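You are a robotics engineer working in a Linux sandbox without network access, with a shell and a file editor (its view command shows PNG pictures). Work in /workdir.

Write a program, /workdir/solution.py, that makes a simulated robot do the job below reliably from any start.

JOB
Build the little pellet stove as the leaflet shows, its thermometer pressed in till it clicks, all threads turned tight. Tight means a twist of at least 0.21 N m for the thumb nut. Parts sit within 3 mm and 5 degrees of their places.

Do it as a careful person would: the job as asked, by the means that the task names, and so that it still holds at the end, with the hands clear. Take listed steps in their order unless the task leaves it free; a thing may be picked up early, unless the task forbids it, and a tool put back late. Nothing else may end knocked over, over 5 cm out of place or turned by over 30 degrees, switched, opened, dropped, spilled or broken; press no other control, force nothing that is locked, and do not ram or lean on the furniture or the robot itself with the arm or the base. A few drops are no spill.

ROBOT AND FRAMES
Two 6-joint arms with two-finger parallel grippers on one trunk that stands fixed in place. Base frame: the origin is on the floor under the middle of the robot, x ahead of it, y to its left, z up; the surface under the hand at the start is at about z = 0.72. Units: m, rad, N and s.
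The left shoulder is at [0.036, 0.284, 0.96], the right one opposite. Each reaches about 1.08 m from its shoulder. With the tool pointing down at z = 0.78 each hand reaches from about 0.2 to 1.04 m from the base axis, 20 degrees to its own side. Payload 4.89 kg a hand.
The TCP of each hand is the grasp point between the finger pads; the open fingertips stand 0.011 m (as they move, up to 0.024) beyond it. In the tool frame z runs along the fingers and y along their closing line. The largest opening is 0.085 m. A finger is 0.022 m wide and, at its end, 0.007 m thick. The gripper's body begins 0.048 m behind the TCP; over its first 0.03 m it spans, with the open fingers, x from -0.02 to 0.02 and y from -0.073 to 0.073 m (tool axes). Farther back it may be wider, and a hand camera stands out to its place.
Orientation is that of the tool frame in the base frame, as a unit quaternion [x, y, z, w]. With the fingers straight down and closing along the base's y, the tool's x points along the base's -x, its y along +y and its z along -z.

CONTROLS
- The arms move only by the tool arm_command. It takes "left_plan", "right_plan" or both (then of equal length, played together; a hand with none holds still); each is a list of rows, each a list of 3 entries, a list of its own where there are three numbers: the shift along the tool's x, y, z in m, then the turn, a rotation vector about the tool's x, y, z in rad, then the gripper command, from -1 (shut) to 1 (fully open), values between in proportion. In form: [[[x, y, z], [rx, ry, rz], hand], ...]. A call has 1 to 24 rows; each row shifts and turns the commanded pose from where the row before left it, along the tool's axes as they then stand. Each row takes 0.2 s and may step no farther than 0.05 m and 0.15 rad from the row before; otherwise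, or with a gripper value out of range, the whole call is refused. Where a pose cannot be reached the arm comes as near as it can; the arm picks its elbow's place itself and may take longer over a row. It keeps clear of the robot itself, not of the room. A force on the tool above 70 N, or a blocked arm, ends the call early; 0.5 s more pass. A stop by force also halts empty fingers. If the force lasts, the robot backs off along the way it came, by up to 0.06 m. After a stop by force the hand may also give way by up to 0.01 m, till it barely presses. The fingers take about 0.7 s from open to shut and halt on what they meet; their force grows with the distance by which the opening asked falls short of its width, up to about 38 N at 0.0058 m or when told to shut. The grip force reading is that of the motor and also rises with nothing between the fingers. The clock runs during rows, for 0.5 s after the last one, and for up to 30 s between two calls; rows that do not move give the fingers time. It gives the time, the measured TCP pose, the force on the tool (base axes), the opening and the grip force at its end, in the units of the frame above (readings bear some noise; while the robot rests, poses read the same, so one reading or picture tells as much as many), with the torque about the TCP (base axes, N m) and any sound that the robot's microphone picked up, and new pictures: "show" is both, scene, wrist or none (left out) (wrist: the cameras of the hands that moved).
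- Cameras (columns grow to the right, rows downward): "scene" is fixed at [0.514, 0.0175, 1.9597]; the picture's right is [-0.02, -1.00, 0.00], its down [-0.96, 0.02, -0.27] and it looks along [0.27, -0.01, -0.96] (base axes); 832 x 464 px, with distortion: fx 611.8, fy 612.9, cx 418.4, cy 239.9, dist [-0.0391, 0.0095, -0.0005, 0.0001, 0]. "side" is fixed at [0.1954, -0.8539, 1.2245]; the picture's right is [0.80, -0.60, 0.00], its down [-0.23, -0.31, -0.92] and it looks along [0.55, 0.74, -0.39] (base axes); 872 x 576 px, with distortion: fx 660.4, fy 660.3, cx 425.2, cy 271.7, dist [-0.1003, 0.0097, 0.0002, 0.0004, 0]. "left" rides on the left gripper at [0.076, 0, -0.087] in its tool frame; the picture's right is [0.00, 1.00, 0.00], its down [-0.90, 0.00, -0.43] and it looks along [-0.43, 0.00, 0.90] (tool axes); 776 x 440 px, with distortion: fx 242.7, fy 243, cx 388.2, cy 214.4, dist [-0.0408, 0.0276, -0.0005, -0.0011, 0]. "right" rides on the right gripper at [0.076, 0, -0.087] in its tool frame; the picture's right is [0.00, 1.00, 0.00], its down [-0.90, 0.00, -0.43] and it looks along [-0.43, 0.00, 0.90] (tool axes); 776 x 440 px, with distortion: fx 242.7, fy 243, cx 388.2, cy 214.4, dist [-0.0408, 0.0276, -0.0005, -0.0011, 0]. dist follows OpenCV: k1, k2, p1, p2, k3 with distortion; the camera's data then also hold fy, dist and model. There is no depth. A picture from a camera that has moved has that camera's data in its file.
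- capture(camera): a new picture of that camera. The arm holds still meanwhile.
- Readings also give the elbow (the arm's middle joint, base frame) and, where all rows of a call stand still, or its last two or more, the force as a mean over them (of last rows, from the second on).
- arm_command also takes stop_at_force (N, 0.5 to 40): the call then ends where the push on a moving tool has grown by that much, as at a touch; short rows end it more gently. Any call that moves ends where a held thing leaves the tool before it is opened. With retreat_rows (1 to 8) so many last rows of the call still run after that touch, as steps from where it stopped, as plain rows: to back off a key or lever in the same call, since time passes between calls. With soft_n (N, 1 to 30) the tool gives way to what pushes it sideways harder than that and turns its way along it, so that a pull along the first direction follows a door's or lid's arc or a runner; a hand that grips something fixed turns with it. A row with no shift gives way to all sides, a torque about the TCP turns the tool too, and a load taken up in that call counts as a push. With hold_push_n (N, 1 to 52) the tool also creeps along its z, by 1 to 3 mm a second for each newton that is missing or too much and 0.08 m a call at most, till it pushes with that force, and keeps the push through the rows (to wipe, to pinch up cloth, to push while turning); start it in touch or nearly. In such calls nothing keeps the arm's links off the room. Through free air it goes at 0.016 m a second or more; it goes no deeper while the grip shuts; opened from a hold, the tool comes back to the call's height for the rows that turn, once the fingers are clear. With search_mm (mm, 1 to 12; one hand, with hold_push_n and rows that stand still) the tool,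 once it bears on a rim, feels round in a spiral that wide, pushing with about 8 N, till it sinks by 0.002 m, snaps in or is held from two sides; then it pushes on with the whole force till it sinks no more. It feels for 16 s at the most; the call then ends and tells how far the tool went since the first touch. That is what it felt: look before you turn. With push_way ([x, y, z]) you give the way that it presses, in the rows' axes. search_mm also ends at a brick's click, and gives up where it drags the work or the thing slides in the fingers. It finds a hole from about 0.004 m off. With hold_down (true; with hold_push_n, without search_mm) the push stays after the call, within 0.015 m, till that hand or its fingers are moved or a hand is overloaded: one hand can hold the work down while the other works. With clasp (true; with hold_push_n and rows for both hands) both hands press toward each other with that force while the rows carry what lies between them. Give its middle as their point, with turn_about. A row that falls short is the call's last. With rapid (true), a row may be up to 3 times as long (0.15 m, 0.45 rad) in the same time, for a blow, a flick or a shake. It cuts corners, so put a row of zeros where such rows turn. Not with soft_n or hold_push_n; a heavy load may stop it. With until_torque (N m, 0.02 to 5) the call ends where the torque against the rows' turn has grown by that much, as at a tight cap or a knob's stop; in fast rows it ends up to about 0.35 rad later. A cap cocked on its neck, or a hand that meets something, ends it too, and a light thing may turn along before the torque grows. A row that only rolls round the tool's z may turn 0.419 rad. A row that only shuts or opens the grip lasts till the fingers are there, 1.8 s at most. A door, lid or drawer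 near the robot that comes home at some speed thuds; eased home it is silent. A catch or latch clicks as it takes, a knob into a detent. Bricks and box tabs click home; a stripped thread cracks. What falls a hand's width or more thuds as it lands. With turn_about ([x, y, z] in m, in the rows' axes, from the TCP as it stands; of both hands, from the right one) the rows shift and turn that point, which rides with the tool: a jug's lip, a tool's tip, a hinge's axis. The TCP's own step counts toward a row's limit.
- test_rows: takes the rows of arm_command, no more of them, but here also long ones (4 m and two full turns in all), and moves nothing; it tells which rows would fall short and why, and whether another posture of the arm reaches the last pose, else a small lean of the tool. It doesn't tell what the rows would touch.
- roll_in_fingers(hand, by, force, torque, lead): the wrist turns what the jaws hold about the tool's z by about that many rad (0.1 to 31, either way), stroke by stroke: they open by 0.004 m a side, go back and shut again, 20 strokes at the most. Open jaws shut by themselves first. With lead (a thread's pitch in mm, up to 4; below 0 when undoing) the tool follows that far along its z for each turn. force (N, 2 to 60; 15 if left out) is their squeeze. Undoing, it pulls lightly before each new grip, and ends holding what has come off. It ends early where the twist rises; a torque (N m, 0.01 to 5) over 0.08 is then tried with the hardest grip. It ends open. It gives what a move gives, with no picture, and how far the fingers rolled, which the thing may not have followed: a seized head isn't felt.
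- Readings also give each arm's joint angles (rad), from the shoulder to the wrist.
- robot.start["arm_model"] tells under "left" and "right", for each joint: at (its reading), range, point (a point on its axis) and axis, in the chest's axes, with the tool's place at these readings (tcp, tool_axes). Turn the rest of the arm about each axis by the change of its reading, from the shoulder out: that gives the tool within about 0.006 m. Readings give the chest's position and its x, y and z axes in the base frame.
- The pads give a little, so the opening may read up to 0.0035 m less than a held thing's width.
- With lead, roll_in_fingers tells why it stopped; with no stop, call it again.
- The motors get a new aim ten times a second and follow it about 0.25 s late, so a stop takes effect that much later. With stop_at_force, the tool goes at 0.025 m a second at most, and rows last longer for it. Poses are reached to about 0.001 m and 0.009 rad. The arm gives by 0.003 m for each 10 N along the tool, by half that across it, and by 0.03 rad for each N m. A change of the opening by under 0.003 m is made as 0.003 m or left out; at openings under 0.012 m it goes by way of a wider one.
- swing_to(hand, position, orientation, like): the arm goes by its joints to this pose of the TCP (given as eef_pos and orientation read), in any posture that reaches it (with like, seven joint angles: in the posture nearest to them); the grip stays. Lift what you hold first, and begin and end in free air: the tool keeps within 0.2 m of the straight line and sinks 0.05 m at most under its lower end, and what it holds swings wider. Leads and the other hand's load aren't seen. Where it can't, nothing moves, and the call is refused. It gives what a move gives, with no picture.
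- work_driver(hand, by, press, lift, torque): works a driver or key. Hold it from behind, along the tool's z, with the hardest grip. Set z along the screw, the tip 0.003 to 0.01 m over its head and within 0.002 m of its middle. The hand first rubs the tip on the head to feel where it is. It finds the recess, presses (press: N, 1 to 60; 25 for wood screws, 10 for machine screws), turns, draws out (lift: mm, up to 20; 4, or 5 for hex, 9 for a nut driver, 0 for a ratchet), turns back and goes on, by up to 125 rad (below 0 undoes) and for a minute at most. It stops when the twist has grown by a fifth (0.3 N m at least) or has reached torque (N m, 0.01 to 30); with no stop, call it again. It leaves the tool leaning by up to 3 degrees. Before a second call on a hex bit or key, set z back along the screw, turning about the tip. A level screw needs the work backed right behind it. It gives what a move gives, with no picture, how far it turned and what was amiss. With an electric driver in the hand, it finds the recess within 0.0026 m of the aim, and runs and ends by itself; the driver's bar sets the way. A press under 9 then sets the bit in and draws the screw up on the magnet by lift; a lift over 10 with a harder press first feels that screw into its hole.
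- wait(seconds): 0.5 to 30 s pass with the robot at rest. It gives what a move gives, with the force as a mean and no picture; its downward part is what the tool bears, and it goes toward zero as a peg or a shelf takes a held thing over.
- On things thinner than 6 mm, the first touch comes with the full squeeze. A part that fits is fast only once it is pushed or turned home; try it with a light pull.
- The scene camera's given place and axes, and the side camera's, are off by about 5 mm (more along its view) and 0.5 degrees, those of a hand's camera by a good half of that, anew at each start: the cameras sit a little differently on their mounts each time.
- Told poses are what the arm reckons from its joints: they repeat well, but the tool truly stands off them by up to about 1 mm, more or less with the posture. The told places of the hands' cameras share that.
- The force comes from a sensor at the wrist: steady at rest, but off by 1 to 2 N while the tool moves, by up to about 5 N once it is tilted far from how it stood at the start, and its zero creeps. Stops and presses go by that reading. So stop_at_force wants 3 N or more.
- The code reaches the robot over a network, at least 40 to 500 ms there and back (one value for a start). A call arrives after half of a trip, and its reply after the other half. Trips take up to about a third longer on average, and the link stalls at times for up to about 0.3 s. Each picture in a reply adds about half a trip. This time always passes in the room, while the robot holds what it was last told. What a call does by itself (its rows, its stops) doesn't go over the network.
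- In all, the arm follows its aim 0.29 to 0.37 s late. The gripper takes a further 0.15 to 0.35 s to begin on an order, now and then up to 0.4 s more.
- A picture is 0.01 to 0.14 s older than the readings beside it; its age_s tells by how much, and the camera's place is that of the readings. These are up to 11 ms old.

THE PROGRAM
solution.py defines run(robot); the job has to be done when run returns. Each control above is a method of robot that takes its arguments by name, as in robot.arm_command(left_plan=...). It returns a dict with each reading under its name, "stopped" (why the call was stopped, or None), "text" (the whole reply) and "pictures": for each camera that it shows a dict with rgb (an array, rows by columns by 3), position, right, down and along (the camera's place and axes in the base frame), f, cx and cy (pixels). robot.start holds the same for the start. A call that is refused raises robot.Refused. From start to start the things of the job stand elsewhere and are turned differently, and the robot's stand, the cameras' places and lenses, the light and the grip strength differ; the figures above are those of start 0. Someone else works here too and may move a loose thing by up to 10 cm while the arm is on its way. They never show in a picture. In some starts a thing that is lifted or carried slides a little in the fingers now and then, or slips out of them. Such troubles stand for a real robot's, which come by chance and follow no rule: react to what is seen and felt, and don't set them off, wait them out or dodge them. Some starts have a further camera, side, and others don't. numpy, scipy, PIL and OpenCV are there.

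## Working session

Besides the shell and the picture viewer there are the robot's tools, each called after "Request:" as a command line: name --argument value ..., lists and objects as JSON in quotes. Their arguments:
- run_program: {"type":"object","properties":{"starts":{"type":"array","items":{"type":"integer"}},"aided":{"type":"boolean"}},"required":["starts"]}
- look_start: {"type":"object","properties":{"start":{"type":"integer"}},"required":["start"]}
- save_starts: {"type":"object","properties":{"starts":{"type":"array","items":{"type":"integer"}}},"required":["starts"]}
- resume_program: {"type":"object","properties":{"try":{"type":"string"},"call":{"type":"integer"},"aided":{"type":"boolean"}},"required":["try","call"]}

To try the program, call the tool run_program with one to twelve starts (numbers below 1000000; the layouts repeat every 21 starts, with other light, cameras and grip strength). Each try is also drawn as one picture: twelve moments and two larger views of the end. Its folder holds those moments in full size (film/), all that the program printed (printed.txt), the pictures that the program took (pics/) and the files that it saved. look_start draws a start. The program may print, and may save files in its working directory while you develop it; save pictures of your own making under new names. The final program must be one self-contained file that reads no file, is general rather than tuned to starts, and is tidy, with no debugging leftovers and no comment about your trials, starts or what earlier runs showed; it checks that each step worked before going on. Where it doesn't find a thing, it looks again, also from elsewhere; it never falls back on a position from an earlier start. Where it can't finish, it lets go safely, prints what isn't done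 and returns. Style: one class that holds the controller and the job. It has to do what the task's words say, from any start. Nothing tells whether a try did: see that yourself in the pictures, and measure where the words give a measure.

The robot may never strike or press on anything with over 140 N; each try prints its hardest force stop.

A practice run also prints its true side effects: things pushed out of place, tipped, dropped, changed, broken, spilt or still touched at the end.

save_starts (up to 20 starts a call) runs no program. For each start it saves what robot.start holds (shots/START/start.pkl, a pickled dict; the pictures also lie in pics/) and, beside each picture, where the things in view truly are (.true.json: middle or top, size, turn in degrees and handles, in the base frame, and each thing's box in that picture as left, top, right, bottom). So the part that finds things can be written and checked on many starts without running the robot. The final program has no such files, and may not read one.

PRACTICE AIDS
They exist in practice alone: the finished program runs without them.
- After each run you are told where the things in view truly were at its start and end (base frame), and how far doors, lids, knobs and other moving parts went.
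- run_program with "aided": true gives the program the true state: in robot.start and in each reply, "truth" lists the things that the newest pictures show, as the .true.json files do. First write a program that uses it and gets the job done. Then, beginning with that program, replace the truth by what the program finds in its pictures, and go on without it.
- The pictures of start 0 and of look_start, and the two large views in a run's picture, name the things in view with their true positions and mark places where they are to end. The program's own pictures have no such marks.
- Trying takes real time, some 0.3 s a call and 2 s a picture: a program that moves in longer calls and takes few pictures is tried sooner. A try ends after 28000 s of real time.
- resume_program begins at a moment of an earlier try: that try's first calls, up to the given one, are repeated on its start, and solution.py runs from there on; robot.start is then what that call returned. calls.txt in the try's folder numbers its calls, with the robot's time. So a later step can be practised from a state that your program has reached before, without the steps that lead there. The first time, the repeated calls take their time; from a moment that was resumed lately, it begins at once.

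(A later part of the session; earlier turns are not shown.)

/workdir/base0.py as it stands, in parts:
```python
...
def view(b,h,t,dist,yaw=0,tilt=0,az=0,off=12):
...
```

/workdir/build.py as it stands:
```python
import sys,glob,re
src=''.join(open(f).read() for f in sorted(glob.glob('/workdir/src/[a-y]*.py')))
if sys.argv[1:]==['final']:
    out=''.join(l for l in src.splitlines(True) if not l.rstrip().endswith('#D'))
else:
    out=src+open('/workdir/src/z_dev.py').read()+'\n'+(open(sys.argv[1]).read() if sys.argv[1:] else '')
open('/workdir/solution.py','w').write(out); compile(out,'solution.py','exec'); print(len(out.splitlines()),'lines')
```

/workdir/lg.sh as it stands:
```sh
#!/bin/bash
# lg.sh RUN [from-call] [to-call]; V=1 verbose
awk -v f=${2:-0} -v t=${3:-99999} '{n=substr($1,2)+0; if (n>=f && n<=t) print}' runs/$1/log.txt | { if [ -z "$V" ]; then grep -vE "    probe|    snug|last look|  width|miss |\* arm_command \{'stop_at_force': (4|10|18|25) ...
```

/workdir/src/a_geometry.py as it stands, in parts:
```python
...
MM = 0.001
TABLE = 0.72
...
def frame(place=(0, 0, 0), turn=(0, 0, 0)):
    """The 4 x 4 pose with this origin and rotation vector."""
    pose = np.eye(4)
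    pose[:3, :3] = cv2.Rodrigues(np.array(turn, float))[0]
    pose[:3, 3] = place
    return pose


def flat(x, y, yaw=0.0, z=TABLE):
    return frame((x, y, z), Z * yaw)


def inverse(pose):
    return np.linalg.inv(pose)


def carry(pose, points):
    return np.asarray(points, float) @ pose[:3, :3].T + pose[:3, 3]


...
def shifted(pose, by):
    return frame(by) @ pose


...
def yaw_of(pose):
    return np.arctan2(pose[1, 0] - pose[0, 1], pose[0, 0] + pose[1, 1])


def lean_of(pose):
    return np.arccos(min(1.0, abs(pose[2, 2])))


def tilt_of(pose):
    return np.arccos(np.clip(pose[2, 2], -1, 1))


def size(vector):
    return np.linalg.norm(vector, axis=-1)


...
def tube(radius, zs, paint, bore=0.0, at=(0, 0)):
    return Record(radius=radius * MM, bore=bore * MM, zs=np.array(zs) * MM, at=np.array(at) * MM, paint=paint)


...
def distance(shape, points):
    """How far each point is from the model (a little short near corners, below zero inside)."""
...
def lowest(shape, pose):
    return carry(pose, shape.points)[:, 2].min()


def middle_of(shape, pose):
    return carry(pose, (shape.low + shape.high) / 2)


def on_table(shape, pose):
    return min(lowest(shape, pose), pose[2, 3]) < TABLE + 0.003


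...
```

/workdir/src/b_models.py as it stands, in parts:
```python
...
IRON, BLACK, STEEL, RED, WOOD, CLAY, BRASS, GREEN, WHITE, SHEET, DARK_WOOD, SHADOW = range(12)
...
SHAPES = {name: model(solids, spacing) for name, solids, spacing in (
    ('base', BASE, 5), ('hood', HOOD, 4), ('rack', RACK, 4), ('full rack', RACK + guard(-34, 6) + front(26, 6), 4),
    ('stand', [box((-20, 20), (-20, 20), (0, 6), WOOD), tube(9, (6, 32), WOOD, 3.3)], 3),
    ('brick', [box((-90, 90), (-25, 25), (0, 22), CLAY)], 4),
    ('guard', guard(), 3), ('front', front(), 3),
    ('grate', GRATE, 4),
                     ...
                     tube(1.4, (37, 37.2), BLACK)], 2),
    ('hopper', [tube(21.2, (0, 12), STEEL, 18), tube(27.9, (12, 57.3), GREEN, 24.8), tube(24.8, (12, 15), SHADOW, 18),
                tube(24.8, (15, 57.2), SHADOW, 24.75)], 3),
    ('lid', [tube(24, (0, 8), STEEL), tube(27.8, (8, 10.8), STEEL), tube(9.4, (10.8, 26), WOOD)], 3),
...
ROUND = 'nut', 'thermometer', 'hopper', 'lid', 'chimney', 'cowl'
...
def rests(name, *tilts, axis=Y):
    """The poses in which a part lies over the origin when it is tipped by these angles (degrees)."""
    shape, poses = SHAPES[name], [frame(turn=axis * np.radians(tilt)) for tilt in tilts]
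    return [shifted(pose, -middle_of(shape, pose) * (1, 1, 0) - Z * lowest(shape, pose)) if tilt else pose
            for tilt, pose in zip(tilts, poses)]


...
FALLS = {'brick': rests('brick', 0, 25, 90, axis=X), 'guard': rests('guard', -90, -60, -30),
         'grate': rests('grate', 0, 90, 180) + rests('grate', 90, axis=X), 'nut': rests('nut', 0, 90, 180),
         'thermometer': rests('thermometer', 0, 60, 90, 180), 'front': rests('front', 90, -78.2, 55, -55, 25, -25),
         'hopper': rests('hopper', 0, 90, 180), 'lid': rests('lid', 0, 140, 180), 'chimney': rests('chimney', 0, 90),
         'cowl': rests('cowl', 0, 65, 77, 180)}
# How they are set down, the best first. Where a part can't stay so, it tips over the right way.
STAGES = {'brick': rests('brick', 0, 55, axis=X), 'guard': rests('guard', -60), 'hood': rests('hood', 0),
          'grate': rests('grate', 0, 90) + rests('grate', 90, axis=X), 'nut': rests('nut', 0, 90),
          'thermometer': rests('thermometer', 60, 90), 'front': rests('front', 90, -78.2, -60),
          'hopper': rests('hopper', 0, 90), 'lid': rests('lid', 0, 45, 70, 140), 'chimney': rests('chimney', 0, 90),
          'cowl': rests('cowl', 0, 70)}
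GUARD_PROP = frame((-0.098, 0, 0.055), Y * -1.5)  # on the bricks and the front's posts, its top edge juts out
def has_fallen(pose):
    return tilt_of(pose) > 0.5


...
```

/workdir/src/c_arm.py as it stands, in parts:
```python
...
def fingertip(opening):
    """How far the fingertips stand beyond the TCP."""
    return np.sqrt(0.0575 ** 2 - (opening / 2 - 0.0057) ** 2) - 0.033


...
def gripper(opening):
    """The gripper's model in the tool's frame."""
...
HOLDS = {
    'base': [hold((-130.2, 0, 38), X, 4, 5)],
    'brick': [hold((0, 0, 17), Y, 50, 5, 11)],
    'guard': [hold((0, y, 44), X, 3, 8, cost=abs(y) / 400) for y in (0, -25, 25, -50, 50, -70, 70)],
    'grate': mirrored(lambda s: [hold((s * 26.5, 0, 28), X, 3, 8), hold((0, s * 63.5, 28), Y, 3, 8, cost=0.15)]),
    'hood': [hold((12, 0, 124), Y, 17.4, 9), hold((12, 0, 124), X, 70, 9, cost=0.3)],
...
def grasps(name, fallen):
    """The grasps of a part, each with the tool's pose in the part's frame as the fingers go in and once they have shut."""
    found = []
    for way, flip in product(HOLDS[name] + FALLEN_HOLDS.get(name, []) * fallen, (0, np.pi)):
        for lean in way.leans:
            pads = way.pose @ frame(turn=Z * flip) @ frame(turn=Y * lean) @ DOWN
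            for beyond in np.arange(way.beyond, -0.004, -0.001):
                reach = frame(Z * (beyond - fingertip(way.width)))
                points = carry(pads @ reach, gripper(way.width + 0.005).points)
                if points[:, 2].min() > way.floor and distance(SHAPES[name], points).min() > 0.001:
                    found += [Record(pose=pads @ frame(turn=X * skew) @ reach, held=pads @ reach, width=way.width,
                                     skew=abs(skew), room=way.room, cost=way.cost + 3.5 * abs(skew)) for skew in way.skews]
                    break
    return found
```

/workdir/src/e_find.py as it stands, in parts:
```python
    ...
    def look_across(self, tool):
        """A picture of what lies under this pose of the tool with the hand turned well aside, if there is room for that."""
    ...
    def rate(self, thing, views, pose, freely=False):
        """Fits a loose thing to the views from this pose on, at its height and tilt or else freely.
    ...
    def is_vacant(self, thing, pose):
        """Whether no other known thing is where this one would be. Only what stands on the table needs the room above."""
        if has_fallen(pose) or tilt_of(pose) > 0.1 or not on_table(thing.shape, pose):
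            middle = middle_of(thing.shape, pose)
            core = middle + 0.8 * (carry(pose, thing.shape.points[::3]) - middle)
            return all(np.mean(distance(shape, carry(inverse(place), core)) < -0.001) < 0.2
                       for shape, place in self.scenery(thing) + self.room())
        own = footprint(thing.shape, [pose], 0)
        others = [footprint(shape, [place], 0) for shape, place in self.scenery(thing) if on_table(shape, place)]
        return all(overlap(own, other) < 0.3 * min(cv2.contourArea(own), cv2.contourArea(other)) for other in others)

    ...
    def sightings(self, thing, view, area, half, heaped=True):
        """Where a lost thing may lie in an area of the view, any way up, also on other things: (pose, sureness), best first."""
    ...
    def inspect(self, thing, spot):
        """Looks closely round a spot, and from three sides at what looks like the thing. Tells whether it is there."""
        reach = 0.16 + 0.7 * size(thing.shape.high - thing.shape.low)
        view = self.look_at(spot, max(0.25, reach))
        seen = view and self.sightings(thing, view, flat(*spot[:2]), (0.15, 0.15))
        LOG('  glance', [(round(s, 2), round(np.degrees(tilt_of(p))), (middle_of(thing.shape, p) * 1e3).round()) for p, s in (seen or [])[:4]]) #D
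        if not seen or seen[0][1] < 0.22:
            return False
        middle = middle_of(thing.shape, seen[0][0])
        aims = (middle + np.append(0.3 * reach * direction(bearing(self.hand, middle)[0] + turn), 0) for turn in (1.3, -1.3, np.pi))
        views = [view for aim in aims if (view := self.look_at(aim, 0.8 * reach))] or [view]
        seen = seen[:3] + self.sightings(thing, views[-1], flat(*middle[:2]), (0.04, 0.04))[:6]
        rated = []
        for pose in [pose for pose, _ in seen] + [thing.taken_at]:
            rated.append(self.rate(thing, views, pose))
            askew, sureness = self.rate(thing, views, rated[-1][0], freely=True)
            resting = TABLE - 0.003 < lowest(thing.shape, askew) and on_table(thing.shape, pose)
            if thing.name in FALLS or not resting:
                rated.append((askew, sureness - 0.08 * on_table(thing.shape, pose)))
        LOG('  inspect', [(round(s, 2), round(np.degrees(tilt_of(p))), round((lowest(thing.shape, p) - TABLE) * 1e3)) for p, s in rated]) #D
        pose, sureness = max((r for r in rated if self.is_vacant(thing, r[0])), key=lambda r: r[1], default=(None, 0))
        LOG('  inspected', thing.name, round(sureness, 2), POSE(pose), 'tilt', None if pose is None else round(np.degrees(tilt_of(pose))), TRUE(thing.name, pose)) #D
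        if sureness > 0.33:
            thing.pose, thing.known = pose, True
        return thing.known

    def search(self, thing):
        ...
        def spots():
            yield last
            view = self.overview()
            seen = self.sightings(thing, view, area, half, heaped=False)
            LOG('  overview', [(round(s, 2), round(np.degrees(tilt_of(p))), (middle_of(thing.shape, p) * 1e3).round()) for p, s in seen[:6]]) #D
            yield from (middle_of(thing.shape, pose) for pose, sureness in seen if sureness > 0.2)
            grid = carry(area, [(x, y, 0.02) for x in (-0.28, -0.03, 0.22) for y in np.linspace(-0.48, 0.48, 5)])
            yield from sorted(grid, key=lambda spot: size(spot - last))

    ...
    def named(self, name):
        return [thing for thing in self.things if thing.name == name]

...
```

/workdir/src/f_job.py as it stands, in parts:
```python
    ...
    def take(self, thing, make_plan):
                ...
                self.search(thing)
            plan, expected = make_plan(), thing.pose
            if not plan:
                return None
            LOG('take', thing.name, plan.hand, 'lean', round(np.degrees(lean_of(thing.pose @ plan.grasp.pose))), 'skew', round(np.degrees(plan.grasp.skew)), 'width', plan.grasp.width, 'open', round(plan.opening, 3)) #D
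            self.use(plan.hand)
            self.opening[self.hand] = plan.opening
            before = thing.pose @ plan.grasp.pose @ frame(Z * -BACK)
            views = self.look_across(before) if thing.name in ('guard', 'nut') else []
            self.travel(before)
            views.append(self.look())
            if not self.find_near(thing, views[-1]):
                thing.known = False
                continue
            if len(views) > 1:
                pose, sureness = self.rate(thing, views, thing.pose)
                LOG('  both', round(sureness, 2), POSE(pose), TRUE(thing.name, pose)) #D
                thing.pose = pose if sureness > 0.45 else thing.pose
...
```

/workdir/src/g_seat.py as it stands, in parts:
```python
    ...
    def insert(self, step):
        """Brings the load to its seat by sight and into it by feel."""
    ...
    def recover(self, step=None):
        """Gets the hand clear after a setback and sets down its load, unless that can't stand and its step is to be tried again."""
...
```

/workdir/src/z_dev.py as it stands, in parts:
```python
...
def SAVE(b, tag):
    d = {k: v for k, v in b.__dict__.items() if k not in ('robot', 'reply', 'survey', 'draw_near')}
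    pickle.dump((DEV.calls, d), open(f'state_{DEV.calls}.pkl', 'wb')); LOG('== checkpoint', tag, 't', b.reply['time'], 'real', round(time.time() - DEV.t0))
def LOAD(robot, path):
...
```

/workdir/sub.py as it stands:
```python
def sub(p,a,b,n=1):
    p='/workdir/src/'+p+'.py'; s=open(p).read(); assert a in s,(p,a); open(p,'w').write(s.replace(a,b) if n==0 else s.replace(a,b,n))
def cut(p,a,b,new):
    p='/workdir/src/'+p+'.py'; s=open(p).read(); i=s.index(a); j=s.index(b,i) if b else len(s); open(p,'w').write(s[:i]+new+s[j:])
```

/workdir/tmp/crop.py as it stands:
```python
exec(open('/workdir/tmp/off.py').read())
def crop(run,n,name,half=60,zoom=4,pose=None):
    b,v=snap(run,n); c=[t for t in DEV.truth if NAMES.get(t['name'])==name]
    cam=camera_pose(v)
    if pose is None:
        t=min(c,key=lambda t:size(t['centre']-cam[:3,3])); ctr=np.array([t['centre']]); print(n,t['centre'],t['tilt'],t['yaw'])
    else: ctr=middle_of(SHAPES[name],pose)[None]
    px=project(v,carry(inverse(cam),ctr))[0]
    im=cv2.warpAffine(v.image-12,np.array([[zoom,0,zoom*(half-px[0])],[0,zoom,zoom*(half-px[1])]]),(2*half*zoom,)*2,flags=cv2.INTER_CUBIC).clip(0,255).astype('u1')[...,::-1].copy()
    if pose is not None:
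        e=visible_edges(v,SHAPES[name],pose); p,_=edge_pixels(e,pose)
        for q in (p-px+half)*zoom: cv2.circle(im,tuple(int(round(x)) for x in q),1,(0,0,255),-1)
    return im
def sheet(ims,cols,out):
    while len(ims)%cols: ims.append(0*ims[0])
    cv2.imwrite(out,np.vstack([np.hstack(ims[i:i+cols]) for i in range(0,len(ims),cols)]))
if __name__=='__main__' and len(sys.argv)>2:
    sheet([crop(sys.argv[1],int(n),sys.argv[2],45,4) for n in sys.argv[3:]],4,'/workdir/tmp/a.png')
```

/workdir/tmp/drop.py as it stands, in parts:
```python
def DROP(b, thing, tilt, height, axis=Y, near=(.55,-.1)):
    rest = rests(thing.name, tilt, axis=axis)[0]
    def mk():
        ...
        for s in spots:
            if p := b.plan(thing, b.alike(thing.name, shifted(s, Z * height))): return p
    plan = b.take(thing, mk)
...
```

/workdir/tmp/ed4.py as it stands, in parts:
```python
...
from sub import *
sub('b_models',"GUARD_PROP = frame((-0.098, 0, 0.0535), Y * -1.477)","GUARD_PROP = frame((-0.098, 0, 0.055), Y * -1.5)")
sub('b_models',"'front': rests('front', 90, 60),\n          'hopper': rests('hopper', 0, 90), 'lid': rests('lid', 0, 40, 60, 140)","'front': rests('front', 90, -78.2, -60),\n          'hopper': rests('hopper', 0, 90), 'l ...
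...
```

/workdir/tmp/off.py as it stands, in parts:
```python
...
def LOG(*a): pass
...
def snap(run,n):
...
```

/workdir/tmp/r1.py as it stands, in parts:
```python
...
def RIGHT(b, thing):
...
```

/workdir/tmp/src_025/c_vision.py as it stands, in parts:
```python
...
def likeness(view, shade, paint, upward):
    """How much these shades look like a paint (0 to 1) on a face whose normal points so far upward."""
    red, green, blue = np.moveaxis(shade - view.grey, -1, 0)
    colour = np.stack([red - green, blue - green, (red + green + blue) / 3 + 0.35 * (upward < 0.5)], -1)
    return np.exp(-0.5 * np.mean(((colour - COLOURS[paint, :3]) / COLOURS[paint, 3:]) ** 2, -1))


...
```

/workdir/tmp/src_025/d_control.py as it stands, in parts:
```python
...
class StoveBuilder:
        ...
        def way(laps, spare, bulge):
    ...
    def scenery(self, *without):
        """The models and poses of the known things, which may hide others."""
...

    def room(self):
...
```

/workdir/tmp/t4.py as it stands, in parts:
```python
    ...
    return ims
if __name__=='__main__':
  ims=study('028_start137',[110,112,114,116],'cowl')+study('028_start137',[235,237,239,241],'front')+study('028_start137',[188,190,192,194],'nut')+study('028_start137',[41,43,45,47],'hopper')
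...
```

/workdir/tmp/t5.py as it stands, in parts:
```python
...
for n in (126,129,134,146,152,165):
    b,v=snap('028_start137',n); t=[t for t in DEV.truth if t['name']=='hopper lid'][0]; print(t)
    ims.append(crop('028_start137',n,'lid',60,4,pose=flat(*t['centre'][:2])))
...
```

View /workdir/tmp/a.png

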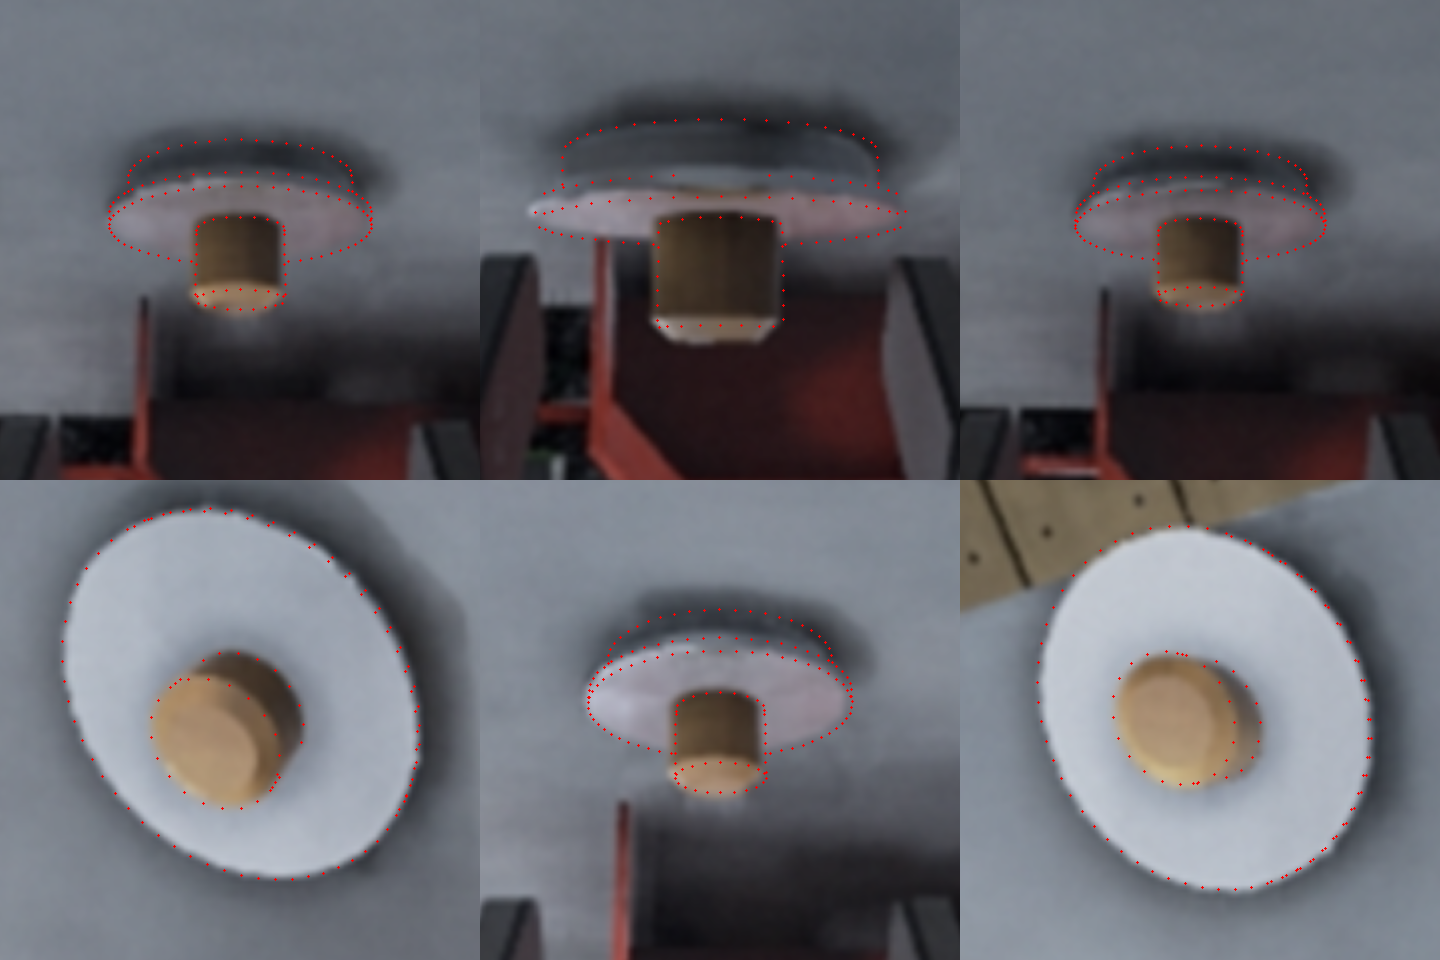

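```bash
cd /workdir; cat > tmp/ed5.py <<'EOF'
import sys; sys.path.insert(0,'/workdir')
from sub import *
sub('b_models',"""tube(27.9, (12, 57.3), GREEN, 24.8), tube(24.8, (12, 15), SHADOW, 18),
                tube(24.8, (15, 57.2), SHADOW, 24.75)]""","""tube(27.9, (12, 15), STEEL, 24.8), tube(27.9, (15, 57.3), GREEN, 24.8),
                tube(24.8, (12, 15), SHADOW, 18), tube(24.8, (15, 57.2), SHADOW, 24.75)]""")
sub('b_models',"'cowl': rests('cowl', 0, 65, 77, 180)}","'cowl': rests('cowl', 0, 77.5, 158)}")
sub('b_models',"'cowl': rests('cowl', 0, 70)}","'cowl': rests('cowl', 0, 25, 77.5)}")
sub('c_vision',"""    red, green, blue = np.moveaxis(shade - view.grey, -1, 0)
""","""    paint = np.where((paint == SHEET) & (upward > 0.5), STEEL, paint)
    red, green, blue = np.moveaxis(shade - view.grey, -1, 0)
""")
sub('c_arm',"""            for beyond in np.arange(way.beyond, -0.004, -0.001):
                reach = frame(Z * (beyond - fingertip(way.width)))
                points = carry(pads @ reach, gripper(way.width + 0.005).points)
                if points[:, 2].min() > way.floor and distance(SHAPES[name], points).min() > 0.001:
                    found += [Record(pose=pads @ frame(turn=X * skew) @ reach, held=pads @ reach, width=way.width,
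                                     skew=abs(skew), room=way.room, cost=way.cost + 3.5 * abs(skew)) for skew in way.skews]
                    break
""","""            reach = frame(Z * (way.beyond - fingertip(way.width)))
            fingers = gripper(way.width + 0.005).points
            for back, up in sorted(product(np.arange(0, way.beyond, MM), np.arange(7) * MM), key=lambda s: s[0] + 0.9 * s[1]):
                clear = shifted(pads, way.pose[:3, 2] * up) @ frame(Z * -back)
                points = carry(clear @ reach, fingers)
                if points[:, 2].min() > way.floor and distance(SHAPES[name], points).min() > 0.001:
                    found += [Record(pose=clear @ frame(turn=X * skew) @ reach, held=clear @ reach, width=way.width,
                                     skew=abs(skew), room=way.room, cost=way.cost + 3.5 * abs(skew)) for skew in way.skews]
                    break
""")
sub('f_job',"""            views = self.look_across(before) if thing.name in ('guard', 'nut') else []
""","""            tricky = thing.name in ('guard', 'nut') or has_fallen(thing.pose) or lean_of(before) > 0.5
            views = self.look_across(before) if tricky else []
""")
sub('e_find',"""        if has_fallen(pose) or tilt_of(pose) > 0.1 or not on_table(thing.shape, pose):
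            middle = middle_of(thing.shape, pose)
            core = middle + 0.8 * (carry(pose, thing.shape.points[::3]) - middle)
            return all(np.mean(distance(shape, carry(inverse(place), core)) < -0.001) < 0.2
                       for shape, place in self.scenery(thing) + self.room())
""","""        if tilt_of(pose) > 0.1 or not on_table(thing.shape, pose):
            middle = middle_of(thing.shape, pose)
            core = middle + np.multiply.outer((0.3, 0.6), carry(pose, thing.shape.points[::3]) - middle).reshape(-1, 3)
            return all(np.mean(distance(shape, carry(inverse(place), core)) < -0.001) < 0.25
                       for shape, place in self.scenery(thing) + self.room())
""")
cut('e_find',"        seen = seen[:3] + self.sightings(thing, views[-1]","        LOG('  inspect', [","""        seen = seen[:3] + self.sightings(thing, views[-1], flat(*middle[:2]), (0.04, 0.04))[:5]
        rated = [self.rate(thing, views, pose) for pose in [pose for pose, _ in seen] + [thing.taken_at]]
        likeliest = max(rated, key=lambda r: r[1])[0]
        ground = flat(*middle_of(thing.shape, likeliest)[:2], yaw_of(likeliest), lowest(thing.shape, likeliest))
        for rest, turn in product(FALLS.get(thing.name, []), np.arange(12) * np.pi / 6):
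            if thing.name in ROUND and lean_of(rest) > 0.3:
                rated.append(self.rate(thing, views, ground @ frame(turn=Z * turn) @ rest))
        for pose, _ in sorted(rated, key=lambda r: -r[1])[:6] if thing.name in STAGES else ():
            askew, sureness = self.rate(thing, views, pose, freely=True)
            if lowest(thing.shape, askew) > TABLE - 0.003:
                rated.append((askew, sureness - 0.1 * on_table(thing.shape, askew)))
""")
sub('e_find',"[(round(s, 2), round(np.degrees(tilt_of(p))), round((lowest(thing.shape, p) - TABLE) * 1e3)) for p, s in rated]","*['%.2f/%d/%d' % (s, np.degrees(tilt_of(p)), (lowest(thing.shape, p) - TABLE) * 1e3) for p, s in sorted(rated, key=lambda r: -r[1])[:10]]")
sub('e_find',"[(round(s, 2), round(np.degrees(tilt_of(p))), (middle_of(thing.shape, p) * 1e3).round()) for p, s in (seen or [])[:4]]","*['%.2f/%d/%s' % (s, np.degrees(tilt_of(p)), (middle_of(thing.shape, p) * 1e3).round()) for p, s in (seen or [])[:4]]")
sub('e_find',"[(round(s, 2), round(np.degrees(tilt_of(p))), (middle_of(thing.shape, p) * 1e3).round()) for p, s in seen[:6]]","*['%.2f/%d/%s' % (s, np.degrees(tilt_of(p)), (middle_of(thing.shape, p) * 1e3).round()) for p, s in seen[:6]]")
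EOF
cat > tmp/t6.py <<'EOF'
exec(open('/workdir/tmp/off.py').read())
for name in HOLDS:
    t0=time.time(); g=grasps(name,False); seen={}
    for x in g:
        l=round(np.degrees(np.arccos(-x.pose[2,2]))*np.sign(x.pose[0,2]+1e-9)) if name=='front' else round(np.degrees(np.arccos(min(1,-x.pose[2,2])))); tip=carry(x.pose,Z*fingertip(x.width))
        seen.setdefault(l,'%d:(%.0f,%.0f)'%(l,size(tip[:2])*1e3,tip[2]*1e3))
    print(name,len(g),len(grasps(name,True)),*[seen[k] for k in sorted(seen)],'%.1fs'%(time.time()-t0))
EOF
./py tmp/t6.py; python3 tmp/ed5.py; ./py tmp/t6.py
```

```text
base 26 26 0:(130,33) 8:(130,33) 15:(130,34) 23:(130,36) 30:(130,37) 37:(130,39) 38:(130,39) 45:(130,39) 0.1s
brick 26 62 0:(0,12) 8:(1,12) 15:(1,13) 23:(1,15) 30:(1,16) 37:(1,18) 38:(1,18) 45:(2,19) 0.0s
guard 238 488 0:(0,36) 8:(1,36) 15:(2,36) 23:(3,37) 30:(4,37) 37:(5,38) 38:(5,38) 45:(6,38) 52:(6,39) 53:(6,39) 60:(7,40) 0.0s
grate 120 340 0:(26,20) 8:(27,20) 15:(27,20) 23:(27,21) 30:(27,21) 37:(27,22) 38:(27,22) 45:(27,22) 52:(27,23) 53:(27,23) 60:(27,24) 0.1s
hood 68 68 0:(12,115) 8:(13,115) 15:(14,115) 23:(15,116) 30:(16,116) 37:(7,117) 38:(17,117) 45:(18,118) 52:(5,119) 53:(19,119) 60:(20,120) 0.0s
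nut 408 888 0:(0,4) 8:(1,5) 15:(1,6) 23:(2,8) 30:(3,9) 37:(4,9) 38:(4,9) 45:(4,10) 52:(4,11) 53:(4,11) 60:(4,12) 0.2s
thermometer 408 936 0:(0,26) 8:(1,26) 15:(1,26) 23:(2,26) 30:(3,27) 37:(2,28) 38:(2,28) 45:(2,29) 52:(1,30) 53:(1,30) 60:(0,31) 0.2s
front 20 334 -60:(13,85) 0:(14,75) 8:(14,79) 15:(13,80) 23:(13,80) 30:(12,80) 37:(11,80) 38:(11,80) 45:(10,80) 52:(9,80) 53:(9,80) 60:(8,80) 0.0s
hopper 408 888 0:(0,35) 8:(1,35) 15:(3,35) 23:(4,36) 30:(5,36) 37:(6,37) 38:(6,37) 45:(7,38) 52:(8,39) 53:(8,39) 60:(9,40) 0.2s
lid 360 984 0:(0,14) 8:(1,14) 15:(1,15) 23:(2,16) 30:(1,17) 37:(1,19) 38:(1,19) 45:(0,20) 52:(2,21) 53:(2,21) 0.6s
chimney 408 840 0:(0,73) 8:(2,73) 15:(3,73) 23:(5,74) 30:(6,75) 37:(7,75) 38:(7,75) 45:(8,77) 52:(10,78) 53:(10,78) 60:(10,79) 0.2s
cowl 408 984 0:(0,23) 8:(1,23) 15:(2,23) 23:(3,24) 30:(3,24) 37:(4,24) 38:(4,24) 45:(5,25) 52:(6,26) 53:(6,26) 60:(6,26) 0.3s
base 34 34 0:(130,33) 8:(130,33) 15:(130,34) 23:(130,36) 30:(130,38) 37:(130,39) 38:(130,39) 45:(130,39) 52:(130,41) 53:(130,41) 60:(130,42) 0.2s
brick 34 70 0:(0,12) 8:(1,12) 15:(1,13) 23:(2,15) 30:(3,17) 37:(3,18) 38:(3,18) 45:(4,18) 52:(4,20) 53:(4,20) 60:(4,20) 0.0s
guard 238 488 0:(0,36) 8:(1,36) 15:(2,36) 23:(3,37) 30:(4,37) 37:(5,38) 38:(5,38) 45:(6,38) 52:(6,39) 53:(6,39) 60:(7,40) 0.1s
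grate 136 360 0:(26,20) 8:(27,20) 15:(27,20) 23:(27,21) 30:(27,21) 37:(27,22) 38:(27,22) 45:(27,22) 52:(27,23) 53:(27,23) 60:(27,24) 0.3s
hood 68 68 0:(12,115) 8:(13,115) 15:(14,115) 23:(15,116) 30:(16,116) 37:(7,117) 38:(17,117) 45:(18,118) 52:(5,119) 53:(19,119) 60:(20,120) 0.0s
nut 408 888 0:(0,4) 8:(1,5) 15:(2,6) 23:(2,8) 30:(3,9) 37:(4,9) 38:(4,9) 45:(4,10) 52:(5,11) 53:(5,11) 60:(5,12) 0.2s
thermometer 408 936 0:(0,26) 8:(1,26) 15:(1,26) 23:(2,26) 30:(3,27) 37:(3,28) 38:(3,28) 45:(4,29) 52:(4,30) 53:(4,30) 60:(4,32) 0.3s
front 18 332 0:(14,75) 8:(14,79) 15:(13,80) 23:(13,80) 30:(12,80) 37:(11,80) 38:(11,80) 45:(10,80) 52:(9,80) 53:(9,80) 60:(8,80) 0.1s
hopper 408 888 0:(0,35) 8:(1,35) 15:(3,35) 23:(4,36) 30:(5,36) 37:(6,37) 38:(6,37) 45:(7,38) 52:(8,39) 53:(8,39) 60:(9,40) 0.3s
lid 408 1032 0:(0,14) 8:(1,14) 15:(2,15) 23:(2,16) 30:(3,18) 37:(4,19) 38:(4,19) 45:(4,21) 52:(5,21) 53:(5,21) 60:(5,22) 0.9s
chimney 408 840 0:(0,73) 8:(2,73) 15:(3,73) 23:(5,74) 30:(6,75) 37:(7,75) 38:(7,75) 45:(8,77) 52:(10,78) 53:(10,78) 60:(10,79) 0.2s
cowl 408 984 0:(0,23) 8:(1,23) 15:(2,23) 23:(3,24) 30:(3,24) 37:(4,24) 38:(4,24) 45:(5,25) 52:(6,26) 53:(6,26) 60:(6,26) 0.4s
```

```bash
cd /workdir; cat > tmp/t7.py <<'EOF'
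exec(open('/workdir/tmp/off.py').read())
def LOG(*a): print(*a)
def replay(run,name,ns):
    bs=[snap(run,n) for n in ns]; b=bs[0][0]; vs=iter([v for _,v in bs]); 
    th=[t for t in b.named(name) if not t.known][0]; b.look_at=lambda *a,**k: next(vs)
    t0=time.time(); b.inspect(th,np.append(middle_of(th.shape,th.pose)[:2],.74)); print('   %.0fs'%(time.time()-t0))
if __name__=='__main__':
  for name,n in (('cowl',110),('front',235),('hopper',41),('chimney',63),('thermometer',88),('lid',144),('nut',188),('front',214),('guard',253)):
    replay('028_start137',name,[n,n+2,n+4,n+6])
EOF
./py tmp/t7.py
```

```text
  glance 0.33/77/[576. 490. 745.] 0.32/77/[566. 489. 756.] 0.25/158/[570. 486. 746.] 0.25/0/[585. 485. 737.]
  inspect 0.46/77/0 0.38/78/0 0.24/158/0 0.23/158/0 0.22/158/0 0.22/158/0 0.21/158/0 0.21/158/0 0.21/162/3 0.20/158/0
  inspected cowl 0.46 (569.9 503.8 740.9 | 33.55 72.25 -41.80) tilt 78 err [ 0.8  0.4 -0.3] tilt 78 yaw -149.0
   15s
  glance 0.61/78/[688. 470. 724.] 0.61/78/[688. 470. 724.] 0.42/78/[687. 469. 735.] 0.33/90/[690. 472. 729.]
  inspect 0.55/78/0 0.55/78/0 0.55/78/0 0.55/78/0 0.45/76/0 0.45/76/-1 0.45/76/0 0.45/76/-1 0.44/76/-1 0.33/90/0
  inspected front 0.55 (726.6 502.0 721.5 | 26.95 -74.86 33.16) tilt 78 err [ 0.6 -0.2  0.1] tilt 78 yaw -50.0
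   11s
  glance 0.57/90/[ 648. -404.  748.] 0.14/0/[ 737. -485.  749.] 0.12/180/[ 640. -404.  749.] 0.12/90/[ 692. -330.  770.]
  inspect 0.57/90/0 0.57/90/0 0.57/90/0 0.54/90/0 0.47/91/-1 0.47/91/-1 0.46/91/-1 0.46/91/-1 0.46/91/-1 0.40/90/0
  inspected hopper 0.57 (619.0 -403.7 747.9 | 0.55 90.00 -0.55) tilt 90 err [ 2.6  1.  -0.1] tilt 90 yaw -90.0
   12s
  glance 0.56/90/[625. 272. 743.] 0.39/90/[607. 273. 743.] 0.37/90/[693. 116. 776.] 0.36/90/[700. 116. 765.]
  inspect 0.58/90/0 0.57/90/0 0.56/90/0 0.56/90/0 0.49/90/0 0.48/90/0 0.48/90/0 0.47/89/0 0.47/89/0 0.39/89/0
  inspected chimney 0.58 (575.0 274.8 743.0 | 1.82 89.99 -1.82) tilt 90 err [ 0.9 -0.2  0. ] tilt 90 yaw 88.0
   8s
  glance 0.67/180/[627. 393. 739.] 0.54/0/[617. 393. 739.] 0.33/90/[623. 394. 737.] 0.33/59/[636. 392. 732.]
  inspect 0.57/180/0 0.57/180/0 0.57/180/0 0.53/178/0 0.53/178/0 0.52/178/0 0.25/90/0 0.24/59/0 0.23/59/0 0.22/59/0
  inspected thermometer 0.57 (627.3 393.2 757.2 | 0.00 180.00 0.00) tilt 180 err [ 1.3 -0.8  0.6] tilt 180 yaw -86.0
   14s
  glance 0.80/0/[825. 353. 733.] 0.49/180/[819. 354. 744.] 0.49/0/[824. 353. 744.] 0.37/140/[824. 354. 736.]
  inspect 0.65/0/0 0.65/0/0 0.65/0/0 0.62/0/-1 0.62/0/-1 0.62/0/-1 0.62/0/-1 0.24/0/10 0.21/140/0 0.21/180/0
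  inspected lid 0.65 (825.3 353.5 720.0 | 0.00 0.00 0.40) tilt 0 err [ 0.3 -0.5 -1. ] tilt 0 yaw 74.0
   8s
  glance 0.37/90/[ 573. -337.  734.] 0.24/180/[ 576. -337.  728.] 0.23/0/[ 567. -335.  727.] 0.12/90/[ 696. -342.  756.]
  inspect 0.59/90/0 0.58/90/0 0.57/90/0 0.54/90/0 0.53/90/0 0.52/90/0 0.50/90/0 0.49/90/0 0.49/90/0 0.49/90/0
  inspected nut 0.59 (562.0 -335.7 734.0 | 7.42 89.78 -7.42) tilt 90 err [1.4 0.1 0. ] tilt 90 yaw 81.0
   6s
  glance 0.42/26/[1054. -295.  769.] 0.39/26/[1068. -296.  762.] 0.38/26/[1054. -294.  769.] 0.35/26/[1072. -266.  762.]
  inspect 0.65/6/5 0.64/6/5 0.57/5/5 0.54/6/5 0.30/26/0 0.29/26/0 0.29/26/0 0.28/26/0 0.28/26/0 0.28/26/0
  inspected front 0.65 (1056.7 -287.4 725.9 | 0.52 6.07 -7.29) tilt 6 err [ 1.3 -0.2 -0.5] tilt 6 yaw -97.0
   16s
  glance 0.35/60/[ 957. -262.  734.] 0.34/29/[1082. -269.  754.] 0.34/29/[1074. -269.  765.] 0.33/29/[1073. -245.  754.]
  inspect 0.46/3/3 0.44/15/6 0.41/3/5 0.33/29/21 0.30/60/0 0.29/43/18 0.29/60/0 0.29/60/0 0.23/30/10 0.21/29/10
  inspected guard 0.46 (993.5 -306.0 725.1 | 1.01 3.69 -6.83) tilt 4 err [ -0.9 -26.6  -1. ] tilt 5 yaw -97.0
   10s
```

```bash
cd /workdir; ./py tmp/crop.py 028_start137 chimney 63 65 67 69 > /dev/null; cat > tmp/t8.py <<'EOF'
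exec(open('/workdir/tmp/crop.py').read().split("if __name__")[0])
sheet([crop('028_start137',n,'chimney',110,2) for n in (65,67,69)]+[crop('028_start137',n,'thermometer',55,4) for n in (90,92,94)],3,'/workdir/tmp/a.png')
EOF
./py tmp/t8.py; cat tmp/drop.py > tmp/r1.py; cat >> tmp/r1.py <<'EOF'
def run(robot):
    b = LOAD(robot, '/workdir/runs/028_start137/state_196.pkl')
    for name in ('cowl', 'hopper', 'chimney', 'thermometer', 'nut'):
        thing = min(b.named(name), key=lambda t: (t.known, -tilt_of(t.pose)))
        try:
            RIGHT(b, thing)
            SAVE(b, name)
        except (RuntimeError, robot.Refused) as e:
            LOG('FAILED', name, e); b.recover()
EOF
python3 build.py tmp/r1.py
```

```text
65 [0.624, 0.273, 0.743] 90 88.0
67 [0.624, 0.273, 0.743] 90 88.0
69 [0.624, 0.273, 0.743] 90 88.0
90 [0.626, 0.394, 0.738] 180 -86.0
92 [0.626, 0.394, 0.738] 180 -86.0
94 [0.626, 0.394, 0.738] 180 -86.0
2016 lines
```

View /workdir/tmp/a.png

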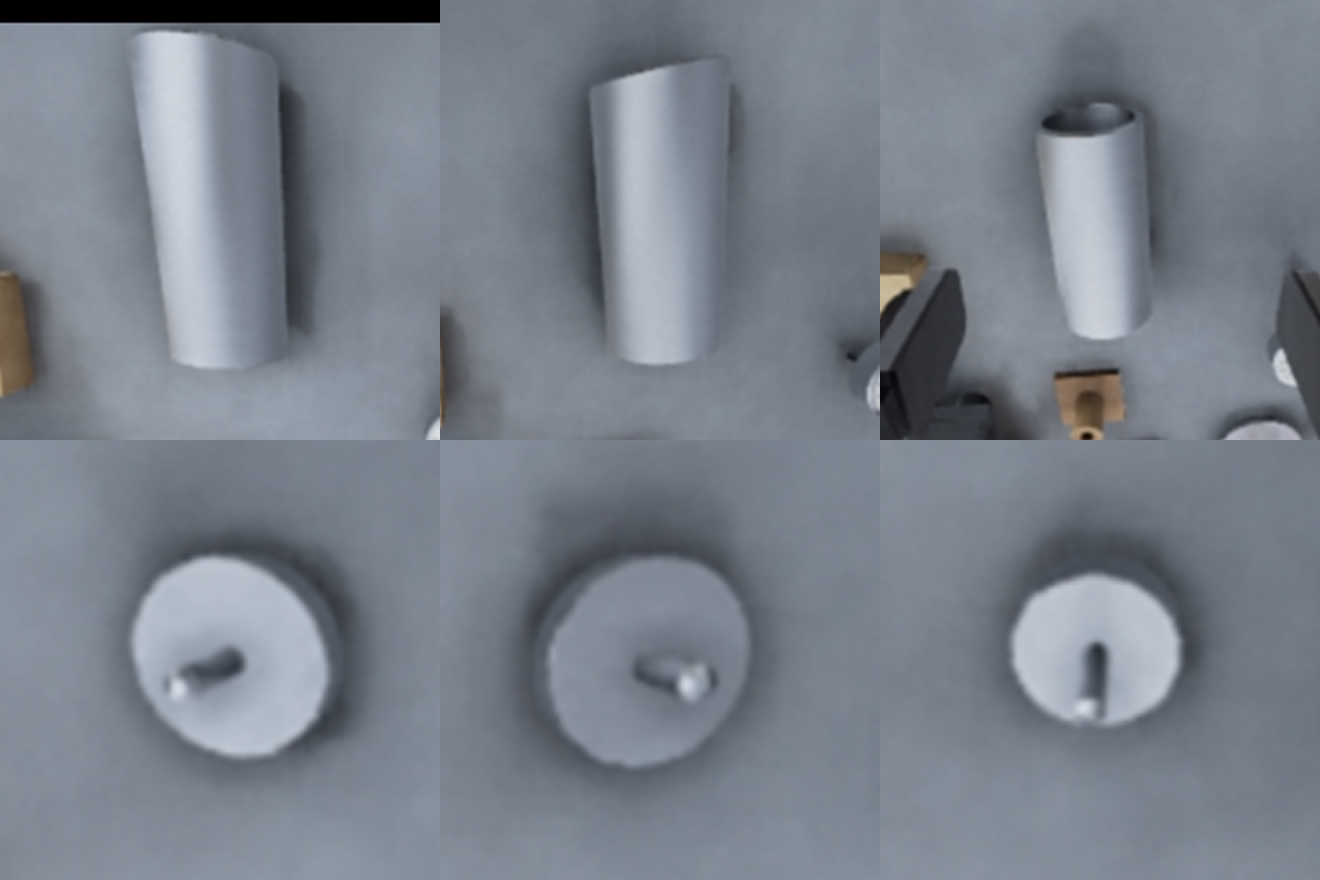

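Request:
resume_program --try "028_start137" --call 196 --aided true

```text
start 137: the program ran to its end; ended at 1239 s after 187 calls; force stops 0; side effects: none; picture: runs/029_start137/film.png
truly, at the start (base frame, m): fire brick middle [0.657, 0.082, 0.731], turned -9.0 degrees; fire brick middle [0.819, -0.241, 0.731], turned -94.0 degrees; fire brick middle [0.626, -0.152, 0.731], turned 143.0 degrees; fire brick middle [0.779, -0.332, 0.731], turned -97.0 degrees; flame guard middle [0.987, -0.28, 0.752], turned -97.0 degrees; stove front middle [1.039, -0.286, 0.775], turned -97.0 degrees; fire grate middle [0.803, -0.476, 0.738], turned -107.0 degrees; stove hood middle [1.066, 0.422, 0.786], turned -95.0 degrees; chimney pipe middle [0.79, 0.53, 0.77], turned 40.0 degrees; rain cowl middle [0.622, 0.491, 0.742], turned 154.0 degrees; pellet hopper middle [0.603, 0.295, 0.748], turned -75.0 degrees; hopper lid middle [0.811, 0.355, 0.734], turned 76.0 degrees; thumb nut middle [0.819, 0.277, 0.727], turned 148.0 degrees; thumb nut middle [0.86, 0.627, 0.727], turned -28.0 degrees; stove thermometer middle [0.708, 0.369, 0.738], turned 115.0 degrees; thermometer block middle [0.757, 0.25, 0.736], turned -90.0 degrees
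truly, at the end (base frame, m): fire brick middle [0.657, 0.082, 0.731], turned -9.0 degrees; fire brick middle [0.819, -0.241, 0.731], turned -94.0 degrees; fire brick middle [0.626, -0.152, 0.731], turned 143.0 degrees; fire brick middle [0.779, -0.332, 0.731], turned -97.0 degrees; flame guard middle [0.987, -0.28, 0.752], turned -97.0 degrees; stove front middle [1.039, -0.286, 0.775], turned -97.0 degrees; fire grate middle [0.803, -0.476, 0.738], turned -107.0 degrees; stove hood middle [1.066, 0.422, 0.786], turned -95.0 degrees; chimney pipe middle [0.605, 0.276, 0.77], turned 13.0 degrees; rain cowl middle [0.618, 0.522, 0.746], turned 63.0 degrees; pellet hopper middle [0.645, -0.405, 0.748], turned -90.0 degrees; hopper lid middle [0.534, 0.141, 0.734], turned 71.0 degrees; thumb nut middle [0.548, -0.325, 0.727], turned 160.0 degrees; thumb nut middle [0.86, 0.627, 0.727], turned -28.0 degrees; stove thermometer middle [0.76, 0.253, 0.747], turned -65.0 degrees; doughball middle [0.759, -0.676, 0.748]
```

```bash
cd /workdir; W=200 ./lg.sh 029_start137 | grep -vE "  inspect |  glance"
```

```text
[196] search cowl
[204]   inspected cowl 0.33 (597.7 532.0 746.5 | 20.89 87.77 -23.80) tilt 89 err [-1.  -0.5  0.8] tilt 90 yaw 63.0
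[206]   overview 0.51/158/[614. 518. 746.] 0.48/77/[ 821. -448.  745.] 0.43/158/[ 805. -500.  746.] 0.37/0/[612. 521. 737.] 0.36/0/[1311.  -43.  737.] 0.34/77/[ 807. -490.  745.]
[212]   inspected cowl 0.23 (807.1 -476.7 744.0 | 67.23 47.67 -89.57) tilt 73 err [  182.8 -1018.7     4.5] tilt 90 yaw 63.0
[221]   inspected cowl 0.2 (765.7 195.2 784.9 | 63.31 57.85 -78.88) tilt 78 err [ 145.8 -348.2   43.7] tilt 90 yaw 63.0
[231]   inspected cowl 0.25 (966.2 135.8 749.9 | 0.41 1.19 0.00) tilt 1 err [ 348.7 -386.4   25.9] tilt 90 yaw 63.0
[239]   inspected cowl 0.25 (768.6 192.0 762.0 | 60.41 57.55 -76.14) tilt 76 err [ 149.9 -351.4   21.3] tilt 90 yaw 63.0
[247]   inspected cowl 0.22 (964.7 160.5 753.0 | 0.00) err [ 346.7 -361.5   29. ] tilt 90 yaw 63.0
[260]   inspected cowl 0.19 (767.2 -12.3 760.1 | -2.48 1.45 0.00) tilt 3 err [ 149.8 -533.4   36.1] tilt 90 yaw 63.0
[268]   inspected cowl 0.23 (758.5 -24.4 773.6 | 0.29 78.48 -0.65) tilt 78 err [ 162.1 -546.6   32. ] tilt 90 yaw 63.0
[276]   inspected cowl 0.17 (917.7 -7.3 769.7 | 49.97 156.40 -15.33) tilt 162 err [ 303.9 -534.8    2.8] tilt 90 yaw 63.0
[284]   inspected cowl 0.25 (630.4 -405.2 761.6 | -5.90 157.90 1.15) tilt 158 err [  20.6 -926.6   -4.8] tilt 90 yaw 63.0
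[290]   inspected cowl 0.26 (810.4 -461.8 745.5 | 64.55 48.89 -87.36) tilt 72 err [  187.3 -1004.      6.4] tilt 90 yaw 63.0
[292] FAILED cowl the cowl is nowhere to be seen
[293] FAILED hopper the hopper is out of reach
[294] take chimney left lean 45 skew 0 width 0.046 open 0.076
[299]   find chimney 0.52 of [0.52] (575.1 274.6 743.0 | 1.78 89.99 -1.78) err [ 1.  -0.4  0. ] tilt 90 yaw 88.0
[299]   find chimney 0.52 of [0.52 0.26 0.37] (574.7 274.6 743.0 | 1.72 89.99 -1.72) err [ 0.6 -0.3  0. ] tilt 90 yaw 88.0
[299]   find chimney 0.52 of [0.52 0.37 0.29 0.52] (575.1 274.6 743.0 | 1.78 89.99 -1.78) err [ 1.  -0.4  0. ] tilt 90 yaw 88.0
[299]   both 0.55 (574.8 274.6 743.0 | 1.72 89.99 -1.72) err [ 0.8 -0.3  0. ] tilt 90 yaw 88.0
[303] park chimney (605.9 276.2 720.0 | -2.49) lean 45
[306]   hold 0.81 (-0.1 -0.0 0.3 | 0.00 -0.01 -0.00) 0.89 (-1.2 -0.1 1.8 | 0.00 0.62 -0.00) F [-2.2 -0.6  0.7]
[311]   find chimney 0.55 of [0.55] (604.3 275.6 720.0 | -2.49) err [-0.7 -0.4  0. ] yaw 13.0
[311] RIGHTED chimney (604.3 275.6 720.0 | -2.49) err [-0.7 -0.4  0. ] yaw 13.0
[311] == checkpoint chimney t 1009.6 real 858
[311] take thermometer left lean 45 skew 0 width 0.034 open 0.064
[315]   find thermometer 0.59 of [0.59] (627.4 393.6 757.2 | 0.00 180.00 0.00) err [ 1.4 -0.4  0.6] tilt 180 yaw -86.0
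[315]   both 0.57 (627.4 393.5 757.2 | 0.00 180.00 0.00) err [ 1.4 -0.5  0.6] tilt 180 yaw -86.0
[319] park thermometer (626.5 396.5 737.0 | 11.77 89.44 11.77) tilt 90 lean 45
[322]   hold 0.90 (0.3 -0.1 0.0 | 0.00 -0.01 0.00) 0.90 (0.8 -0.1 -0.6 | 0.00 -0.15 0.00) F [-2.9 -1.1  1.5]
[326] search thermometer
[334]   inspected thermometer 0.63 (627.0 396.9 737.0 | 11.45 89.49 12.11) tilt 90 err [-0.4  0.1 -0. ] tilt 90 yaw -90.0
[334] take thermometer left lean 45 skew 0 width 0.034 open 0.064
[338]   find thermometer 0.72 of [0.72] (629.0 396.8 737.0 | 11.59 89.47 11.96) err [ 1.6 -0.1 -0. ] tilt 90 yaw -90.0
[338]   both 0.71 (629.0 396.8 737.0 | 11.80 89.44 11.75) err [ 1.6 -0.2 -0. ] tilt 90 yaw -90.0
[345]   hold 0.33 (-0.3 -0.0 -0.2 | -0.00) 0.84 (1.2 -0.0 0.7 | 0.00 0.21 -0.00) F [-2.6 -0.9  1.5]
[345]   parent stand 0.69 (-1.3 -0.4 0.0 | -0.00)
[347]   hold 0.85 (0.1 -0.1 0.1 | -0.00) 0.85 (-0.1 -0.1 0.5 | 0.00 -0.04 -0.00) F [-2.4 -0.6  1.8]
[347]   parent stand 0.84 (-0.2 -0.1 0.0 | 0.00)
[349]   lowered F [-2.2 -0.7  0.9] M [ 0.054  0.04  -0.022] [ 0.364 -0.42  18.566]
[350]   searched F [-5.9 -0.5 10.1] [ 1.086  2.398 -4.338]
[351]   hold 0.30 (-0.1 0.0 -0.1 | -0.00) 0.74 (-0.7 0.0 -1.2 | -0.00 0.43 0.00) F [-5.4 -0.2  9.4]
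[351]   before release [ 0.852  2.39  -3.063] 0.4
[354]   find thermometer 0.67 of [0.67] (759.4 252.3 728.4 | -0.37 -0.17 25.55) err [-0.6 -0.6  0. ] yaw -65.0
[354] RIGHTED thermometer (759.4 252.3 728.4 | -0.37 -0.17 25.55) err [-0.6 -0.6  0. ] yaw -65.0
[354] == checkpoint thermometer t 1159.1 real 1036
[354] take nut right lean 45 skew 0 width 0.028 open 0.058
[359]   find nut 0.05 of [0.05] (582.5 -329.1 734.0 | -122.01 10.75 122.01) err [24.1 -2.8  7. ] yaw 159.0
[359]   find nut 0.18 of [0.18] (560.0 -327.9 734.0 | -116.89 19.74 116.89) err [ 1.9 -0.4  7. ] yaw 159.0
[359]   find nut 0.18 of [0.05 0.15 0.18 0.13] (559.6 -327.6 734.0 | -117.37 18.94 117.37) err [ 1.5 -0.2  7. ] yaw 159.0
[359] search nut
[367]   inspected nut 0.7 (553.1 -324.2 720.0 | 0.00) err [2.1 0.8 0.5] tilt 0 yaw 159.0
[367] take nut right lean 0 skew 0 width 0.028 open 0.058
[371]   find nut 0.78 of [0.78] (553.2 -324.2 720.0 | 0.00) err [2.2 0.8 0.5] yaw 159.0
[371]   both 0.72 (553.2 -324.1 720.0 | 0.00) err [2.2 0.9 0.5] yaw 159.0
[375] park nut (550.1 -324.2 720.0 | 0.00) lean 0
[378]   hold 0.80 (0.1 0.4 0.1 | -0.00) 0.89 (-0.4 0.5 0.8 | -0.00 -0.30 -0.00) F [-0.1 -0.3 -0.6]
[383]   find nut 0.78 of [0.78] (549.8 -324.1 720.0 | 0.00) err [1.8 0.9 0.5] yaw 160.0
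[383] RIGHTED nut (549.8 -324.1 720.0 | 0.00) err [1.8 0.9 0.5] yaw 160.0
[383] == checkpoint nut t 1238.4 real 1114
```

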